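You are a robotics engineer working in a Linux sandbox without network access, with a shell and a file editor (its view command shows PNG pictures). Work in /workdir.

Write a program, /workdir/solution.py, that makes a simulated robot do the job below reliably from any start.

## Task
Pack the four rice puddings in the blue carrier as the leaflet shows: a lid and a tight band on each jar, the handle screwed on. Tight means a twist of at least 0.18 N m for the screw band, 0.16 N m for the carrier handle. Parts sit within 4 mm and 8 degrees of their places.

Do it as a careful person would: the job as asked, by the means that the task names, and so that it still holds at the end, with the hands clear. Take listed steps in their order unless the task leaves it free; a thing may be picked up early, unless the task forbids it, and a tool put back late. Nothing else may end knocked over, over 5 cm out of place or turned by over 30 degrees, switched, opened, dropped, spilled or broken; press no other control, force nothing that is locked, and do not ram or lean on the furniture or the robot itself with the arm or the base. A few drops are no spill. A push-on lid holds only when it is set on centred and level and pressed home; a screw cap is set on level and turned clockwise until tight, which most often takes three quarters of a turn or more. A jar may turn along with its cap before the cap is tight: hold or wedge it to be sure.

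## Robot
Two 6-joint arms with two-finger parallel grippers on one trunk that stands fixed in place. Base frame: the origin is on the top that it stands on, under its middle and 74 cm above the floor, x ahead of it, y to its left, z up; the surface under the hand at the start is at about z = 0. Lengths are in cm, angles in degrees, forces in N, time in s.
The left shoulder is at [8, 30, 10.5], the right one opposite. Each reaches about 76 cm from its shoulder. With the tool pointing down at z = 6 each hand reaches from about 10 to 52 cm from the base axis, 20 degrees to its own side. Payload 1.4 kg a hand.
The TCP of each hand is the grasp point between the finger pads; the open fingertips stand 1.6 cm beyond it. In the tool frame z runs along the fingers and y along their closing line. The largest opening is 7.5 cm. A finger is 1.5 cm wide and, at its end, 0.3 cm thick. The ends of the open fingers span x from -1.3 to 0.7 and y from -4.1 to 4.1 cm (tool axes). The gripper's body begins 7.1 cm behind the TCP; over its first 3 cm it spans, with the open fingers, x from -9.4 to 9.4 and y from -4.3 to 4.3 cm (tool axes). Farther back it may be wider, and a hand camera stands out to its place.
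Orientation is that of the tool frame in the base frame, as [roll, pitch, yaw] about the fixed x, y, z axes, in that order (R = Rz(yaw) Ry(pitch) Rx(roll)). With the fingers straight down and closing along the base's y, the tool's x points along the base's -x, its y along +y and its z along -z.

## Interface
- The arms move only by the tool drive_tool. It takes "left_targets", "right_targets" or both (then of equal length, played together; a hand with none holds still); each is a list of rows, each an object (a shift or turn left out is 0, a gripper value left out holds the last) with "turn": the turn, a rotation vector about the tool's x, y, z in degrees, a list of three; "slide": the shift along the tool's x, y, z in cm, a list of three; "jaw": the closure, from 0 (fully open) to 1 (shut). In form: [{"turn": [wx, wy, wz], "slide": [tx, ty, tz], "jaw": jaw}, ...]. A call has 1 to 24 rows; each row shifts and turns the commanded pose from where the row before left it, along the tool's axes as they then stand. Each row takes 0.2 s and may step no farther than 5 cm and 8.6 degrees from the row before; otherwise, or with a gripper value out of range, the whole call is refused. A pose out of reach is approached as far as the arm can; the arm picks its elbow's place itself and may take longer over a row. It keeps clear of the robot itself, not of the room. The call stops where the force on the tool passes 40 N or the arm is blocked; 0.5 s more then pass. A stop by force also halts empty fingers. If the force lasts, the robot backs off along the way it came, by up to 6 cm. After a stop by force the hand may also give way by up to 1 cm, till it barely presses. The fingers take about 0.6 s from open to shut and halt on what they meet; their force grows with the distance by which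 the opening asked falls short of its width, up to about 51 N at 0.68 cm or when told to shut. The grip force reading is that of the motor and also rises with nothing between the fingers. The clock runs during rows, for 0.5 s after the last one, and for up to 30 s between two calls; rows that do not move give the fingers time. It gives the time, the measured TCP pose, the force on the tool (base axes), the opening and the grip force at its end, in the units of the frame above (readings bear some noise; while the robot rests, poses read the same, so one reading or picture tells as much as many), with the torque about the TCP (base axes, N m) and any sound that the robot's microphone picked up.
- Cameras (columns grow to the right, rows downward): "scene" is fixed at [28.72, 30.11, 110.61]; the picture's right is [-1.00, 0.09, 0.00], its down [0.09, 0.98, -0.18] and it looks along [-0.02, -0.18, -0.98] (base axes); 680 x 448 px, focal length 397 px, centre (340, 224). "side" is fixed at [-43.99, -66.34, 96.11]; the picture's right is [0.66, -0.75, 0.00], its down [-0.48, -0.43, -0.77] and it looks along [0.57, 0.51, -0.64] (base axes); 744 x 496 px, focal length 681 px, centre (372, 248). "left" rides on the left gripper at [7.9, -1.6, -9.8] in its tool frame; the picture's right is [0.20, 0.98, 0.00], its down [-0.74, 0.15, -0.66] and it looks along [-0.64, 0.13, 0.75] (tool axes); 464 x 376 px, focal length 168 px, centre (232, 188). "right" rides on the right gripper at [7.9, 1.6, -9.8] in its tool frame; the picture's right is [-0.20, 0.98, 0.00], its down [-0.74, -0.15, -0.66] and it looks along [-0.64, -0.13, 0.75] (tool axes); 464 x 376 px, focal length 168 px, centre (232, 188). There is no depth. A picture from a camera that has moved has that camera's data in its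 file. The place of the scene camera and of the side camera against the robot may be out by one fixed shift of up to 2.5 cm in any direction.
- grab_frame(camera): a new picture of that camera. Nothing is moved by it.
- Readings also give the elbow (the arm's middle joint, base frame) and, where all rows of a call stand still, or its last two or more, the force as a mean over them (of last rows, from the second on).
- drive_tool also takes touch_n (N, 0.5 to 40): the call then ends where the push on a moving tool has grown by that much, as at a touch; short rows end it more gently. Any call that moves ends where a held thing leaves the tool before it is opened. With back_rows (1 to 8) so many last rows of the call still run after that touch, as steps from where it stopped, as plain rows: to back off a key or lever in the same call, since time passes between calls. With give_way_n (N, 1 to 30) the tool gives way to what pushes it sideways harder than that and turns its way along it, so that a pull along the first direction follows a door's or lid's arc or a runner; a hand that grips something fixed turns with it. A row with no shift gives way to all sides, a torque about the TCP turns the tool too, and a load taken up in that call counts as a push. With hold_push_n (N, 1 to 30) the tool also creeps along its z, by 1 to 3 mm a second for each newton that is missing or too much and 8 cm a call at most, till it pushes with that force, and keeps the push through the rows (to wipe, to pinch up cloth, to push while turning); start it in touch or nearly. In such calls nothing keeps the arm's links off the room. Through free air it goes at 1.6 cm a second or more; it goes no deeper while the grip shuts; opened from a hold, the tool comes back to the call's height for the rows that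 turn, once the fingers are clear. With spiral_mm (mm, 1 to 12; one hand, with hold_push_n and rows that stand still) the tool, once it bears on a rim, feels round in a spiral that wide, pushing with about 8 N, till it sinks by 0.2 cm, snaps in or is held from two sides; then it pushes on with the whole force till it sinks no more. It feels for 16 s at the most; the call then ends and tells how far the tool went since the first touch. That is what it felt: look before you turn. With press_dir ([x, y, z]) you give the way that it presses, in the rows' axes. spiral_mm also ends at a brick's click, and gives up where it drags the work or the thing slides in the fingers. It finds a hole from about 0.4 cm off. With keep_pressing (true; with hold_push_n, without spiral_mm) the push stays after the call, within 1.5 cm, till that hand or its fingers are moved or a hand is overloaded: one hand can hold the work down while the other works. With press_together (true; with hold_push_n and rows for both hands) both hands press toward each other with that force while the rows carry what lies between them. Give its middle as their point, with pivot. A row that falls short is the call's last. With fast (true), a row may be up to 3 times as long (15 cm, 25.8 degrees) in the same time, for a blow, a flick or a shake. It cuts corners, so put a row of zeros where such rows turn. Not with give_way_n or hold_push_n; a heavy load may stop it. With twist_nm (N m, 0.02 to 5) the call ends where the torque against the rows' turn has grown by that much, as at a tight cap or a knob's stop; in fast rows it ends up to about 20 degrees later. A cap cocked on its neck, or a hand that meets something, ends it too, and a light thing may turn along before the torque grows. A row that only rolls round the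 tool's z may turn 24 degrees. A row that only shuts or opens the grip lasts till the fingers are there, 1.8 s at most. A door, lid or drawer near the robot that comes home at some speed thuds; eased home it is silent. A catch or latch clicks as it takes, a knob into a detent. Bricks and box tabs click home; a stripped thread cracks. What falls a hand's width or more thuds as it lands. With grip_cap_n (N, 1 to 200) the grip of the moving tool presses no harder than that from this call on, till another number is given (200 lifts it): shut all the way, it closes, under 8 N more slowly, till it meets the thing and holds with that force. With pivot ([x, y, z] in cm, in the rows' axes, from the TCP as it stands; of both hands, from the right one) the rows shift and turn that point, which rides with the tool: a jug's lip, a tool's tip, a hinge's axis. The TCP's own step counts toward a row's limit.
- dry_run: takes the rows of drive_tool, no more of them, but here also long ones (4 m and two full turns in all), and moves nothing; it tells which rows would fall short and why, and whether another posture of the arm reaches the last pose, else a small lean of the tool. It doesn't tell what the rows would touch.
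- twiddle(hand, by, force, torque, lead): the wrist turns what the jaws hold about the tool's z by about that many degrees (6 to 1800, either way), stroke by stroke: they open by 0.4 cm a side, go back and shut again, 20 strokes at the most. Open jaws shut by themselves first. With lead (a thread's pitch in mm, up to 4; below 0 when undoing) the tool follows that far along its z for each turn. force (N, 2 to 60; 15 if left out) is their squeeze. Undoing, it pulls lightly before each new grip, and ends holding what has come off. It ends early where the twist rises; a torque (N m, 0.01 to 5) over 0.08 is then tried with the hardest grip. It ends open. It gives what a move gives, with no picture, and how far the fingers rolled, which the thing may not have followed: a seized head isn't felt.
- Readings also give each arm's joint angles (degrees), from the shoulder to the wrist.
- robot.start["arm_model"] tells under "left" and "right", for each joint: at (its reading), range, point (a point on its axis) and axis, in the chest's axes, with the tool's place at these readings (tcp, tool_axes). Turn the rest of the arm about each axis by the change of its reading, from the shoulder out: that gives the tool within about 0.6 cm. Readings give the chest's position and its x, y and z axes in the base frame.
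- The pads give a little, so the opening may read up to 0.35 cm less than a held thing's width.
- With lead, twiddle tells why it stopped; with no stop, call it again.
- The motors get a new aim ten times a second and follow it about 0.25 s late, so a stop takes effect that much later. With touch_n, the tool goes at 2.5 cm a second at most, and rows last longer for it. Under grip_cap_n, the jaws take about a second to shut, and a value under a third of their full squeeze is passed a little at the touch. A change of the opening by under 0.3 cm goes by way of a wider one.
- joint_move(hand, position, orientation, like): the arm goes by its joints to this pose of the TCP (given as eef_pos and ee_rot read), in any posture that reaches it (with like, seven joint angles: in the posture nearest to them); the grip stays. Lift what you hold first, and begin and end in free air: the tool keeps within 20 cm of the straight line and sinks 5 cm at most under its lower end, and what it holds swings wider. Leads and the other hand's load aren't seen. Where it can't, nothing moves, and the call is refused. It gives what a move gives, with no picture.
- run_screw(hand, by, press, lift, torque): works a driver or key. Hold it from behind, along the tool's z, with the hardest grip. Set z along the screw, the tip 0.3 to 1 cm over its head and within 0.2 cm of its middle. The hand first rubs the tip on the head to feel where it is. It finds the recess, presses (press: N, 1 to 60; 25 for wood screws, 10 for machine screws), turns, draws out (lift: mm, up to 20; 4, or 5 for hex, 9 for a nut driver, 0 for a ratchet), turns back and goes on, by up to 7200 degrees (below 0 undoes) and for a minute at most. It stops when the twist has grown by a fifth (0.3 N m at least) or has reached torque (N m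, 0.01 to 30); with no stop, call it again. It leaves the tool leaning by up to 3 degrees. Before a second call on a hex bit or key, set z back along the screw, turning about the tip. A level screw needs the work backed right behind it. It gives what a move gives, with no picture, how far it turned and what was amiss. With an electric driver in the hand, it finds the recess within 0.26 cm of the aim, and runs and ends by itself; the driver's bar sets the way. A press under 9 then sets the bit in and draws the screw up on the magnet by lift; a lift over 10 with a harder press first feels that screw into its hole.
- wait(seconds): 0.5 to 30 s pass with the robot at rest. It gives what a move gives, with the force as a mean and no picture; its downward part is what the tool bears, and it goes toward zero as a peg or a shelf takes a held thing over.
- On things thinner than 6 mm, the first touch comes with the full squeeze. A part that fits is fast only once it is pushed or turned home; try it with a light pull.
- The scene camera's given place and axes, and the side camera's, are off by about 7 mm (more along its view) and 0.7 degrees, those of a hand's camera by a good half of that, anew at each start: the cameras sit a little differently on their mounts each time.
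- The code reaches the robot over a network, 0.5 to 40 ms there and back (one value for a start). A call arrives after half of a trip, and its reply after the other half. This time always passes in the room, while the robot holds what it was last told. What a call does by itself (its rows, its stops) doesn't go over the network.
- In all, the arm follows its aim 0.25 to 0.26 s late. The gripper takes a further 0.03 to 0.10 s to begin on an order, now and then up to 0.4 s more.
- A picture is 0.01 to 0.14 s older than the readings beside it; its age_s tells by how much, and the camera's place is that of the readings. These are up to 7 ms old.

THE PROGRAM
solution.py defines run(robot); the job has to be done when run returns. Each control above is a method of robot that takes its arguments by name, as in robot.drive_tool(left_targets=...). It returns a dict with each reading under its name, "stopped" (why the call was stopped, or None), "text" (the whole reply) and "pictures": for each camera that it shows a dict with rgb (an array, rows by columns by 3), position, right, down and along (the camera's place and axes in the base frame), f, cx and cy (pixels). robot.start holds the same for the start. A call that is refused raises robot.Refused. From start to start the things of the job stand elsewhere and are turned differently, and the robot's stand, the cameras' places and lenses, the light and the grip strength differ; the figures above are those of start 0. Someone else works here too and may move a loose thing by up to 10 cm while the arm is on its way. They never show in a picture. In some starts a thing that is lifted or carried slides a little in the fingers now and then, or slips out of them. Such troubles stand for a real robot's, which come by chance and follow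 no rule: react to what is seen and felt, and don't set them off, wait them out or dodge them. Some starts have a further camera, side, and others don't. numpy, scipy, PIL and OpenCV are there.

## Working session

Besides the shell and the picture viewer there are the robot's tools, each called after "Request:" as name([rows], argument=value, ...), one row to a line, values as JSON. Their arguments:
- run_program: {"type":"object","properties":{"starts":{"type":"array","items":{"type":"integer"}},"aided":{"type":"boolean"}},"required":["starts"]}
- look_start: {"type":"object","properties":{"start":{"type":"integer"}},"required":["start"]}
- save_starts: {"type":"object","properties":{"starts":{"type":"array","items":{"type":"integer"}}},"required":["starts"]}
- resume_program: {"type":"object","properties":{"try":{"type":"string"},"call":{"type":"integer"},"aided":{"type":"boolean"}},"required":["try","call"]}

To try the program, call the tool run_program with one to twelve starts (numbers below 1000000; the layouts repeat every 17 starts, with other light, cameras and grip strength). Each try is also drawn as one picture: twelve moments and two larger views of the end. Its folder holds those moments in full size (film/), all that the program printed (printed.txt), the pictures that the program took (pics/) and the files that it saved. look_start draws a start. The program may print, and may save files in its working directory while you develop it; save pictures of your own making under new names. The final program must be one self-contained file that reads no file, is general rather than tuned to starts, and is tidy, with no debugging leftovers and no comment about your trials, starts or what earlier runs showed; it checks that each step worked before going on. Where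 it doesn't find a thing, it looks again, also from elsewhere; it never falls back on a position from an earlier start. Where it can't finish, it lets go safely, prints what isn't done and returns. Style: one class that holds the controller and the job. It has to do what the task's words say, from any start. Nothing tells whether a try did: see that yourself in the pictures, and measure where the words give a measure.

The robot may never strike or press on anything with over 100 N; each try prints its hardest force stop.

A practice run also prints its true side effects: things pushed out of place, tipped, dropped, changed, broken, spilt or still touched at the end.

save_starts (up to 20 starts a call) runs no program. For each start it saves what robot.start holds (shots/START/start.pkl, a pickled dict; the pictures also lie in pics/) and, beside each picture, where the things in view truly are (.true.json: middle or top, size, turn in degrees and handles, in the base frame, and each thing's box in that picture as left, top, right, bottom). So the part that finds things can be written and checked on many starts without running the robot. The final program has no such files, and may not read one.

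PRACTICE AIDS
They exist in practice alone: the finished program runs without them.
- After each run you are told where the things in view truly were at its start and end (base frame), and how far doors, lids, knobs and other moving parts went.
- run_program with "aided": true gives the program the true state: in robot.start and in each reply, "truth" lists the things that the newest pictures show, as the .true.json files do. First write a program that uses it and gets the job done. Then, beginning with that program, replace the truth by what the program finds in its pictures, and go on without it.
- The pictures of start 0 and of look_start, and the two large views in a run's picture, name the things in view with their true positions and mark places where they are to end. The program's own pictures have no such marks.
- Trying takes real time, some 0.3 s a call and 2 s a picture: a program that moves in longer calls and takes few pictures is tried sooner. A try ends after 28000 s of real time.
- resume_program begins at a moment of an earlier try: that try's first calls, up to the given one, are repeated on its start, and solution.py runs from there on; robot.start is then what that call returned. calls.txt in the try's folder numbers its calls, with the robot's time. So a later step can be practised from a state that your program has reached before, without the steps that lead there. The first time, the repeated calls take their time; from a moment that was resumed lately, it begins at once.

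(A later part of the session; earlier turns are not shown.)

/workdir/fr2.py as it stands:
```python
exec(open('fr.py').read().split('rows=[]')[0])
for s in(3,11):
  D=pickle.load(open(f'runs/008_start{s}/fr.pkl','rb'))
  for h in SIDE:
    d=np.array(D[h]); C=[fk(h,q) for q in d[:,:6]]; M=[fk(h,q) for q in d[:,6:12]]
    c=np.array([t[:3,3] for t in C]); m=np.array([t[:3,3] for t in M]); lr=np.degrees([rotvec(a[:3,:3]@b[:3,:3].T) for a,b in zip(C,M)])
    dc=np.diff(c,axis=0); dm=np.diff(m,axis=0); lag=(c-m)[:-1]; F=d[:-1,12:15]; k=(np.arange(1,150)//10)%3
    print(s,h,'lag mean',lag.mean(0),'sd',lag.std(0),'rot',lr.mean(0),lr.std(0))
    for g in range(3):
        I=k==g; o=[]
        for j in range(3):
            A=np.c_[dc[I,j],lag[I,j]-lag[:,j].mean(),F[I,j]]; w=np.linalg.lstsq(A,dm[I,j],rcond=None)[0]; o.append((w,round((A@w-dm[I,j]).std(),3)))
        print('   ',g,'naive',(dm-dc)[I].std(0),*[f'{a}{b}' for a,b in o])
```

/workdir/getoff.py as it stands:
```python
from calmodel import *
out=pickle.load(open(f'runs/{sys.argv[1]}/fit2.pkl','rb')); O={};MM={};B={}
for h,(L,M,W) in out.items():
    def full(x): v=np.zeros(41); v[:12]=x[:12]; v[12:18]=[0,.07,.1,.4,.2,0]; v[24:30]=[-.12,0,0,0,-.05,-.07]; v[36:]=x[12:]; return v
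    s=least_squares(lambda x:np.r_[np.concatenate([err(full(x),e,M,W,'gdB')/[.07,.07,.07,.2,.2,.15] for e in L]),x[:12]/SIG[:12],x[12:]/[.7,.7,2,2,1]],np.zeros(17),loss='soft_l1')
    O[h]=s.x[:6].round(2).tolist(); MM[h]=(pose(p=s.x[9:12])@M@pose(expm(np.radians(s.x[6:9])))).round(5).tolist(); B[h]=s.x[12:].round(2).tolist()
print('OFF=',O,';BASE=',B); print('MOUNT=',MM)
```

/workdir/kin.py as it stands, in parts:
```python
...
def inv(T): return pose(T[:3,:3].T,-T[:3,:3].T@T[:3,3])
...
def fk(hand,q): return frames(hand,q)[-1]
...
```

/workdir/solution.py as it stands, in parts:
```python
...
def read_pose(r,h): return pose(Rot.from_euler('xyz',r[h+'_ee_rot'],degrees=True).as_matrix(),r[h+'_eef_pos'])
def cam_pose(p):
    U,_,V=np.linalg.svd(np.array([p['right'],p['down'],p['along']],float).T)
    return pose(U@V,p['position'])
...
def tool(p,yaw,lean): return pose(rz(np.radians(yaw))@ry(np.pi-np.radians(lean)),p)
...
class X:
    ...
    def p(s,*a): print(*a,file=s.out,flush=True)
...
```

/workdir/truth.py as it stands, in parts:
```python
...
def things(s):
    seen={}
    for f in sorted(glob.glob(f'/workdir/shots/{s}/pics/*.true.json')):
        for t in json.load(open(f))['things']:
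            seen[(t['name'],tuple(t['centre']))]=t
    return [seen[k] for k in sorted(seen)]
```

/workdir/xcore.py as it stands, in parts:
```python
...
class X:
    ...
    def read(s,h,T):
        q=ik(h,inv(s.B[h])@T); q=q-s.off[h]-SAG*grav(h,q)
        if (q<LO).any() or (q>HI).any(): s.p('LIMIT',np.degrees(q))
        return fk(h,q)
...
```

View /workdir/v/b.png

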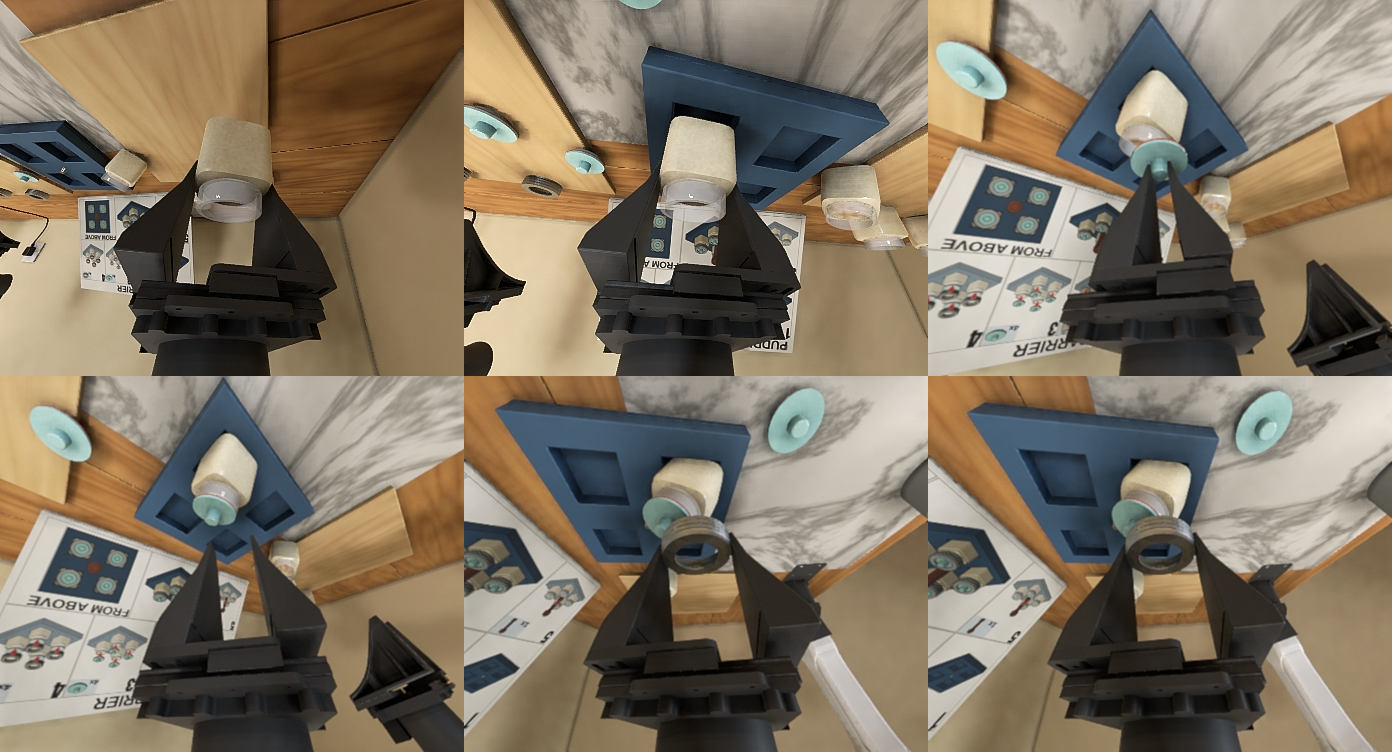

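```bash
mkdir -p /workdir/src /workdir/old && cd /workdir && mv calm2.py exp?.py fr.py fr2.py kin0.py getoff.py rect.py surv.py old/ && cat > src/a_kin.py <<'EOF'
"""Packs four rice puddings into the carrier: jars, then lids, then screw bands, then the handle.

The hand cameras survey the table, and the carrier's edges serve as the pattern by which each arm
is calibrated. Every part is then measured before it is gripped, in the fingers, and once it is set.
Lengths are in cm, poses are 4 x 4 matrices, and most helpers take whole stacks of them.
"""
from types import SimpleNamespace as Record

import cv2
import numpy as np
from numpy.linalg import inv, norm
from scipy.spatial.transform import Rotation

DEG = np.pi / 180
X, Y, Z = np.eye(3)


# ---------------------------------------------------------------------------------------- poses

def shift(offset):
    offset = np.asarray(offset, float)
    pose = np.broadcast_to(np.eye(4), offset.shape[:-1] + (4, 4)).copy()
    pose[..., :3, 3] = offset
    return pose


def spin(vector):
    """The pose that turns by a rotation vector."""
    vector = np.array(vector, float)
    pose = shift(0 * vector)
    if vector.size:
        pose[..., :3, :3] = Rotation.from_rotvec(vector.reshape(-1, 3)).as_matrix().reshape(vector.shape + (3,))
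    return pose


def about(axis, angle):
    return spin(np.multiply.outer(angle, axis))


def along(axis, length):
    return shift(np.multiply.outer(length, axis))


def place(pose):
    return pose[..., :3, 3]


def turn_of(pose):
    return Rotation.from_matrix(pose[..., :3, :3].reshape(-1, 3, 3)).as_rotvec().reshape(pose.shape[:-2] + (3,))


def step_of(pose):
    """A pose as six numbers: its shift and its rotation vector."""
    return np.concatenate([place(pose), turn_of(pose)], -1)


def pose_of(step):
    return shift(step[..., :3]) @ spin(step[..., 3:])


def carry(pose, points):
    return points @ np.swapaxes(pose[..., :3, :3], -1, -2) + pose[..., None, :3, 3]


def tilt_of(pose):
    return np.arccos(np.clip(pose[..., 2, 2], -1, 1))


def yaw_of(pose):
    return np.arctan2(pose[..., 1, 0], pose[..., 0, 0])


def unit(vector):
    return vector / (norm(vector, axis=-1, keepdims=True) + 1e-12)


def grid(*axes):
    return np.stack(np.meshgrid(*axes, indexing='ij'), -1).reshape(-1, len(axes)).astype(float)


def pointing(axis):
    """The shortest turn that takes z to the given axis."""
    axis = unit(np.asarray(axis, float))
    return spin(unit(np.cross(Z, axis) + 1e-9 * X) * np.arccos(np.clip(axis[..., 2:], -1, 1)))


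# ----------------------------------------------------------------------------------------- arms

JOINT_AXES = np.array([Z, Y, Y, Y, Z, X])
JOINT_PLACES = np.array([[0, 0, 0], [2, 0, 0], [0, 0, 26.4], [24.5, 0, 6], [7.4, 0, 0], [0, 0, 0]])
WRIST_TO_TOOL = shift([16.63, 0, -4.4]) @ about(Y, 90 * DEG)
JOINT_LOW = np.array([-140, -85, -85, -85, -85, -115]) * DEG
JOINT_HIGH = np.array([140, 115, 82, 85, 85, 115]) * DEG
LINK_MASSES = np.array([0, 1.2, 0.9, 0.45, 0.4, 0.6])
LINK_CENTRES = np.array([[0, 0, 0], [0, 0, 13], [12, 0, 5], [4, 0, 2], [3, 0, 0], [8, 0, 0]])

# An arm's errors: its base, its joints' zeros, its camera's mount, sag per N m, and play.
BASE, ZEROS, MOUNT, SAG, PLAY = range(5)
ERROR_UNITS = np.array([[1] * 3 + [DEG] * 3, [DEG] * 6, [1] * 3 + [DEG] * 3, [DEG] * 6, [DEG] * 6])
USUAL_ERRORS = ERROR_UNITS * [[0] * 6, [0] * 6, [0] * 6, [0, .07, .1, .4, .2, 0], [-.12, 0, 0, 0, -.05, -.07]]
ERROR_SPREAD = ERROR_UNITS * [[1, 1, .4, .5, .5, .01], [.6, .6, .6, 3, 2, 3], [.25, .25, .25, .3, .3, .3],
                              [.001, .03, .04, .15, .1, .001], [.04, .02, .02, .02, .04, .04]]


def link_frames(joints):
    """The frames of the six links and of the tool, seen from the arm's base."""
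    links = shift(JOINT_PLACES) @ spin(joints[..., None] * JOINT_AXES)
    frames = [links[..., 0, :, :]]
    for i in range(1, 6):
        frames.append(frames[-1] @ links[..., i, :, :])
    return np.stack(frames + [frames[-1] @ WRIST_TO_TOOL], -3)


def tool_frame(joints):
    return link_frames(joints)[..., 6, :, :]


def solve_joints(tool):
    """Inverse of tool_frame. A pose out of reach gives an elbow beyond its limit."""
    wrist = tool @ inv(WRIST_TO_TOOL)
    x, y, z = np.moveaxis(place(wrist), -1, 0)
    swing = np.arctan2(y, x)
    local = about(Z, -swing) @ wrist
    pitch = np.arctan2(-local[..., 2, 0], local[..., 0, 0])
    out, up = np.hypot(x, y) - 2 - 7.4 * np.cos(pitch), z + 7.4 * np.sin(pitch)
    upper, fore = 26.4, np.hypot(24.5, 6)
    bend = np.arccos(np.clip((out ** 2 + up ** 2 - upper ** 2 - fore ** 2) / (2 * upper * fore), -1, 1))
    shoulder = np.arctan2(out, up) - np.arctan2(fore * np.sin(bend), upper + fore * np.cos(bend))
    elbow = bend - np.arctan2(24.5, 6)
    return np.stack([swing, shoulder, elbow, pitch - shoulder - elbow, np.arcsin(np.clip(local[..., 1, 0], -1, 1)),
                     np.arctan2(-local[..., 1, 2], local[..., 1, 1])], -1)


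def joint_errors(errors, joints, play=0.0):
    """How far the true joints lie from the motors' readings."""
    frames = link_frames(joints)[..., :6, :, :]
    centres = carry(frames, LINK_CENTRES[:, None])[..., 0, :]
    outer = np.triu(np.ones((6, 6))) * LINK_MASSES
    moments = outer @ centres - outer.sum(1)[:, None] * place(frames)
    axes = (frames[..., :3, :3] @ JOINT_AXES[..., None])[..., 0]
    torques = (np.cross(moments, -0.0981 * Z) * axes).sum(-1)
    return errors[ZEROS] + errors[SAG] * torques + errors[PLAY] * play


def true_tool(arm, joints, play=0.0, errors=None):
    """Where the tool truly is at these motor readings."""
    errors = arm.errors if errors is None else errors
    return arm.base @ pose_of(errors[BASE]) @ tool_frame(joints + joint_errors(errors, joints, play))


def motor_joints(arm, tool):
    """The motor readings that truly put the tool at this pose."""
    joints = solve_joints(inv(arm.base @ pose_of(arm.errors[BASE])) @ tool)
    return joints - joint_errors(arm.errors, joints - arm.errors[ZEROS])


def joint_room(joints):
    """The angle left to the nearest joint limit."""
    return np.minimum(joints - JOINT_LOW, JOINT_HIGH - joints).min(-1)


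# Balls (x, y, z, radius) that cover the arm. A finger's y is counted from its pad.
FINGER_BALLS = np.array([(x, r, z, r) for z, r, xs in [
    (1.42, .18, (-.62, 0, .52)), (.7, .25, (-1.3, -.4, .45)), (-.2, .35, (-2, -.8, .35)),
    (-1.5, .55, (-2.8, -1.3, .15)), (-3, .85, (-3.8, -2, -.15)), (-5.2, 1.75, (-7.2, -4.1, -1))] for x in xs])
PALM_BALLS = np.array([(x, y, -7.9, 1.4) for x in (-8, -5.3, -2.7, 0) for y in (-3, 0, 3)]
                      + [(-4.4, 0, z, 3.2) for z in (-11, -15, -19)]
                      + [(2, 0, -12, 1.6), (5, 0, -12, 1.6), (8.5, -1.7, -10.5, 2.2), (8.5, 1.7, -10.5, 2.2)])
LINK_BALLS = [(4, [(0, 0, 5.5, 3.2), (0, 0, 8, 3.4)]), (3, [(0, 0, 0, 4), (3, 0, 5, 4)]),
              (2, [(0, 0, 0, 5), (6, 0, 6, 4), (12, 0, 6, 3.5), (18, 0, 6, 3.5)]),
              (1, [(0, 0, 7, 4), (0, 0, 13, 4), (0, 0, 19, 4)])]


def hand_balls(gap):
    finger = FINGER_BALLS + [0, gap / 2, 0, 0]
    return np.vstack([finger, finger * [1, -1, 1, 1], PALM_BALLS])


def arm_balls(arm, joints, gap):
    """The centres and radii of the balls that cover the hand and the links."""
    frames = arm.base @ pose_of(arm.errors[BASE]) @ link_frames(joints + joint_errors(arm.errors, joints))
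    groups = [(6, hand_balls(gap))] + [(link, np.array(balls)) for link, balls in LINK_BALLS]
    centres = [carry(frames[..., link, :, :], balls[:, :3]) for link, balls in groups]
    return np.concatenate(centres, -2), np.concatenate([balls[:, 3] for _, balls in groups])
EOF
cat > t1.py <<'EOF'
exec(open('src/a_kin.py').read())
import kin,time,itertools
np.set_printoptions(precision=1,suppress=True,linewidth=200)
A={h:Record(base=shift([6,30*s,10.5]),errors=USUAL_ERRORS.copy(),side=s) for h,s in(('left',1),('right',-1))}
q=np.radians([10,20,-10,60,20,40.]); print(abs(A['left'].base@tool_frame(q)-kin.fk('left',q)).max(), abs(solve_joints(tool_frame(q))-q).max(), abs(motor_joints(A['left'],true_tool(A['left'],q))-q).max()/DEG)
S=np.radians([[0,10,-15,70,0,0],[10,-5,0,75,-35,-40],[25,-10,20,70,-35,-85],[-20,0,10,65,-35,-85],[-10,-25,15,80,-40,-40],[-25,0,-10,80,-25,-10],[-30,5,-10,70,-15,40],[-30,5,10,75,35,90],[10,-15,25,75,35,90],[10,-10,10,75,30,95],[15,10,-15,80,0,55],[20,-20,10,70,0,0]])
M=np.array([-1,1,1,1,-1,-1])
def dense(S): return np.vstack([np.linspace(a,b,8) for a,b in zip(S,S[1:])])
for name,R in(('same',S),('rev',np.vstack([S[:1],S[-2:0:-1],S[-1:]]))):
  c,r=arm_balls(A['left'],dense(S),7.5); d,_=arm_balls(A['right'],dense(R*M),7.5)
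  print(name,(norm(c[:,:,None]-d[:,None],axis=-1)-r[:,None]-r).min((1,2)).reshape(-1,8).min(1))
print('z',(c[...,2]-r)[:,:-3].min(1).reshape(-1,8).min(1)); print('x',(c[...,0]+r-.5*c[...,2]).max(1).reshape(-1,8).max(1),(c[...,0]+r).max(),(c[...,1]+r).max())
print(place(true_tool(A['left'],S)))
t=time.time(); arm_balls(A['left'],np.random.rand(5000,6),7.5); print(time.time()-t)
EOF
python t1.py
```

```text
5.329070518200751e-15 1.5265566588595902e-15 0.012299327227952093
same [39.3 39.3  7.9  7.9 10.9  7.3  7.3 15.6 48.4 49.1 45.2]
rev [45.5 48.  33.7 23.2 10.   8.1 10.  23.2 33.7 48.  45.2]
z [18.4 16.9 16.9 17.1 21.1 19.  14.5 15.6 16.9 17.9 17.9]
x [34.7 29.2 31.6 30.2 24.4 29.9 34.  34.  26.  33.7 33.7] 50.50881099631162 51.7852780885744
[[42.5 30.  20.4]
 [34.6 23.  25.1]
 [34.5 28.8 19.5]
 [31.1  6.9 20.1]
 [20.4 14.4 25.9]
 [28.6 11.  24.4]
 [35.7 11.1 21. ]
 [38.  26.7 17.3]
 [25.2 46.7 18.9]
 [30.7 46.6 23.3]
 [38.  42.3 20.3]
 [28.6 38.2 22.1]]
0.017678260803222656
```

```bash
cd /workdir && cat > src/b_view.py <<'EOF'


# ---------------------------------------------------------------------------------------- views

FINGER_CORNERS = np.array([(.7, 0, 1.6), (-.8, 0, 1.6), (.7, .3, 1.6), (-.8, .3, 1.6), (-9, 0, -5.2), (-9, 0, -7),
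                           (.7, 0, -7), (.7, 2.7, -5), (.7, 2.7, -7)])
PALM_CORNERS = np.vstack([grid((-9, 1), (-4.4, 4.4), (-6.8, -9.5)), grid((-4.4,), (-3, 3), (-15,))])


def project(view, points):
    """The pixels of points given in the table's frame."""
    local = (points - place(view.eye)) @ view.eye[:3, :3]
    return view.focal * local[..., :2] / np.maximum(local[..., 2:], 0.2) + view.centre


def sample(image, pixels, mode=cv2.INTER_LINEAR):
    """An image's values at a two-dimensional array of pixels."""
    return cv2.remap(image, pixels.astype(np.float32), None, mode).astype(np.float32)


def fill_hull(mask, pixels, value, grow=0):
    hull = cv2.convexHull(np.clip(pixels, -3000, 3000).round().astype(np.int32))
    cv2.fillConvexPoly(mask, hull, value)
    cv2.polylines(mask, [hull], True, value, 2 * grow + 1)


def open_pixels(view):
    """A mask of what the camera's own hand doesn't hide."""
    mask = np.zeros(view.image.shape[:2], np.uint8)
    mask[3:-3, 3:-3] = 1
    finger = FINGER_CORNERS + view.gap / 2 * Y
    for corners in (finger, finger * [1, -1, 1], PALM_CORNERS):
        fill_hull(mask, project(view, carry(view.tool, corners)), 0, grow=3)
    return mask


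def sees(view, points, mask=None):
    mask = view.open if mask is None else mask
    column, row = np.moveaxis(project(view, points).round().astype(int), -1, 0)
    return mask[row.clip(0, mask.shape[0] - 1), column.clip(0, mask.shape[1] - 1)] > 0
EOF
cat > exp5.py <<'EOF'
import pickle,time,os
SURVEY = np.array([[-20, 0, 10, 65, -35, -85], [-10, -25, 15, 80, -40, -40], [-25, 0, -10, 80, -25, -10],
                   [-30, 5, -10, 70, -15, 40], [-30, 2, 7, 75, 35, 90], [10, -15, 25, 75, 35, 90],
                   [10, -10, 10, 75, 30, 95], [15, 10, -15, 80, 0, 55], [10, -5, 0, 75, -35, -40],
                   [25, -10, 20, 70, -35, -85]]) * DEG
RAISED = np.array([0, 10, -15, 70, 0, 0]) * DEG
PARKED = np.array([20, -20, 10, 70, 0, 0]) * DEG
class P:
    def __init__(self, robot):
        self.robot=robot; self.arms=[]; self.views=[]
        for name, side in (('left', 1), ('right', -1)):
            self.arms.append(Record(name=name, mirror=np.array([side,1,1,1,side,side]), base=shift([6, 30 * side, 10.5]), errors=USUAL_ERRORS.copy(), joints=None, play=np.zeros(6)))
        self.absorb(robot.start)
        for a in self.arms: a.aim=a.read
    def absorb(self, reply):
        self.reply=reply
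        for arm in self.arms:
            turn = Rotation.from_euler('xyz', reply[arm.name + '_ee_rot'], degrees=True).as_rotvec()
            arm.read = inv(arm.base)@shift(reply[arm.name + '_eef_pos']) @ spin(turn)
            q=solve_joints(arm.read)
            if arm.joints is not None: arm.play=np.clip(arm.play+(q-arm.joints)/(.15*DEG),-1,1)
            arm.joints=q; arm.gap=reply[arm.name+'_grip_width']
    def go(self, goals):
        for n in range(1,200):
            steps={}
            for arm,q in goals:
                T=tool_frame(np.linspace(solve_joints(arm.aim),q,n+1)); steps[arm.name]=step_of(inv(T[:-1])@T[1:])
            if all(norm(s[:,:3],axis=1).max()<4.5 and norm(s[:,3:],axis=1).max()<8.5*DEG for s in steps.values()): break
        for i in range(0,n,24):
            r=self.robot.drive_tool(**{k+'_targets':[{'slide':x[:3].tolist(),'turn':(x[3:]/DEG).tolist()} for x in s[i:i+24]] for k,s in steps.items()})
            self.absorb(r)
            if r['stopped'] or 'out of reach' in r['text']: print('!',[l for l in r['text'].split('\n') if not l.startswith(('t:','left_','right_','chest'))])
        for arm,q in goals:
            T=tool_frame(q); e=step_of(inv(T)@arm.read); arm.aim=T@pose_of(e*(.5 if norm(e[:3])<1 else 1)); arm.e=e
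    def look(self, arm):
        g=self.robot.grab_frame(camera=arm.name); p=g['pictures'][arm.name]
        eye=shift(p['position']); eye[:3,:3]=np.array([p['right'],p['down'],p['along']]).T; eye=pose_of(step_of(eye))
        v=Record(arm=arm.name,image=p['rgb'],focal=p['f'],centre=np.array([p['cx'],p['cy']])-.5,eye=eye,tool=arm.base@arm.read,joints=arm.joints,play=arm.play,gap=arm.gap,truth=g.get('truth'),t=self.reply['t'],e=arm.e)
        self.views.append(dict(vars(v))); v.open=open_pixels(v); return v
    def run(self):
        self.go([(a,np.r_[a.joints[0],RAISED[1:]]) for a in self.arms])
        for a in self.arms: a.view=self.look(a)
        for i in range(11):
            self.go([(a,(SURVEY[(i+5*k)%10] if i<10 else PARKED)*a.mirror) for k,a in enumerate(self.arms)])
            for a in self.arms: self.look(a)
        t=[t for v in self.views for t in v['truth'] if t['name']=='jar carrier'][0]
        C=shift([*t['centre'][:2],0])@about(Z,t['yaw']*DEG); pts=carry(C,grid((-10.5,0,10.5),(-10.5,0,10.5),(3,)))
        rng=np.random.default_rng(0)
        for a,b in(self.arms,self.arms[::-1]):
            Q=rng.uniform([-80,-30,-50,25,-45,-110],[15,50,45,82,45,110],(20000,6))*DEG*a.mirror
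            T=true_tool(a,Q); loc=carry(a.view.tool@inv(T),pts); d=norm(loc[:,4]-place(a.view.eye),axis=1)
            ok=(sees(a.view,loc).sum(1)>=8)&(d<38)&(T[:,2,2]<-.6); Q=Q[ok]
            c,r=arm_balls(a,Q,7.5); o,_=arm_balls(b,b.joints,7.5)
            ok=((c[...,2]-r)[:,:-3].min(1)>15.5)&((c[...,0]+r-.5*c[...,2]).max(1)<pts[:,0].max())&((norm(c[:,:-9,:2]-a.base[:2,3],axis=2)-r[:-9]).min(1)>12)&((norm(c[...,:2],axis=2)-r).min(1)>10)
            Q,c=Q[ok][:300],c[ok][:300]
            Q=Q[(norm(c[:,:,None]-o,axis=-1)-r[:,None]-r).min((1,2))>6]; n=len(Q)
            S=[a.joints]
            for i in range(10): S.append(Q[norm((Q[:,None]-S)*[1,1,1,1,1,.7],axis=2).min(1).argmax()])
            S=sorted(S[1:],key=lambda q:q[5]); z=[]
            for q in S:
                for up in(0,8,16,24):
                    mid=(a.joints+q)/2-np.array([0,.5,.5,0,0,0])*up*DEG
                    c,r=arm_balls(a,np.vstack([np.linspace(a.joints,mid,6),np.linspace(mid,q,6)]),7.5)
                    if (c[...,2]-r)[:,:-3].min()>14.8: break
                z.append(up)
                if up: self.go([(a,mid)])
                self.go([(a,q)]); self.look(a)
            self.go([(a,PARKED*a.mirror)]); print(n,max(z),end=' ')
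def run(robot):
    t=time.time(); p=P(robot)
    try: p.run()
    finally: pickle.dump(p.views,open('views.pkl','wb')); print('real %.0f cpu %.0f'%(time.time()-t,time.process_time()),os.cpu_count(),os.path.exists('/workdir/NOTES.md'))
EOF
cat src/a_kin.py src/b_view.py exp5.py > solution.py
cat > fake.py <<'EOF'
import pickle,sys,numpy as np
import solution as S
from solution import *
class Fake:
    class Refused(Exception): pass
    def __init__(s,k):
        s.start=pickle.load(open(f'shots/{k}/start.pkl','rb')); s.r=dict(s.start); import truth,kin; s.truth=truth.things(k)
        s.T={h:kin.read_pose(s.r,h) for h in('left','right')}; s.M={h:inv(s.T[h])@kin.cam_pose(s.start['pictures'][h]) for h in s.T}
    def drive_tool(s,**k):
        for h in s.T:
            for row in k.get(h+'_targets',[]): s.T[h]=s.T[h]@pose_of(np.r_[row['slide'],np.radians(row['turn'])])
            s.r[h+'_eef_pos']=place(s.T[h]); s.r[h+'_ee_rot']=Rotation.from_matrix(s.T[h][:3,:3]).as_euler('xyz',degrees=True)
        s.r['stopped']=None; return s.r
    def grab_frame(s,camera):
        E=s.T[camera]@s.M[camera]; return {'truth':s.truth,'pictures':{camera:dict(s.start['pictures'][camera],position=E[:3,3],right=E[:3,0],down=E[:3,1],along=E[:3,2])}}
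for k in range(17): S.P(Fake(k)).run(); print()
EOF
python fake.py
```

```text
62 8 121 8 
173 8 157 8 
179 8 140 0 
168 8 175 8 
140 8 124 8 
178 0 124 0 
147 8 177 0 
99 8 76 0 
27 0 84 8 
133 8 133 8 
135 8 137 8 
157 8 160 8 
176 0 162 0 
131 0 135 0 
126 0 146 0 
114 8 138 0 
66 0 50 0 
```

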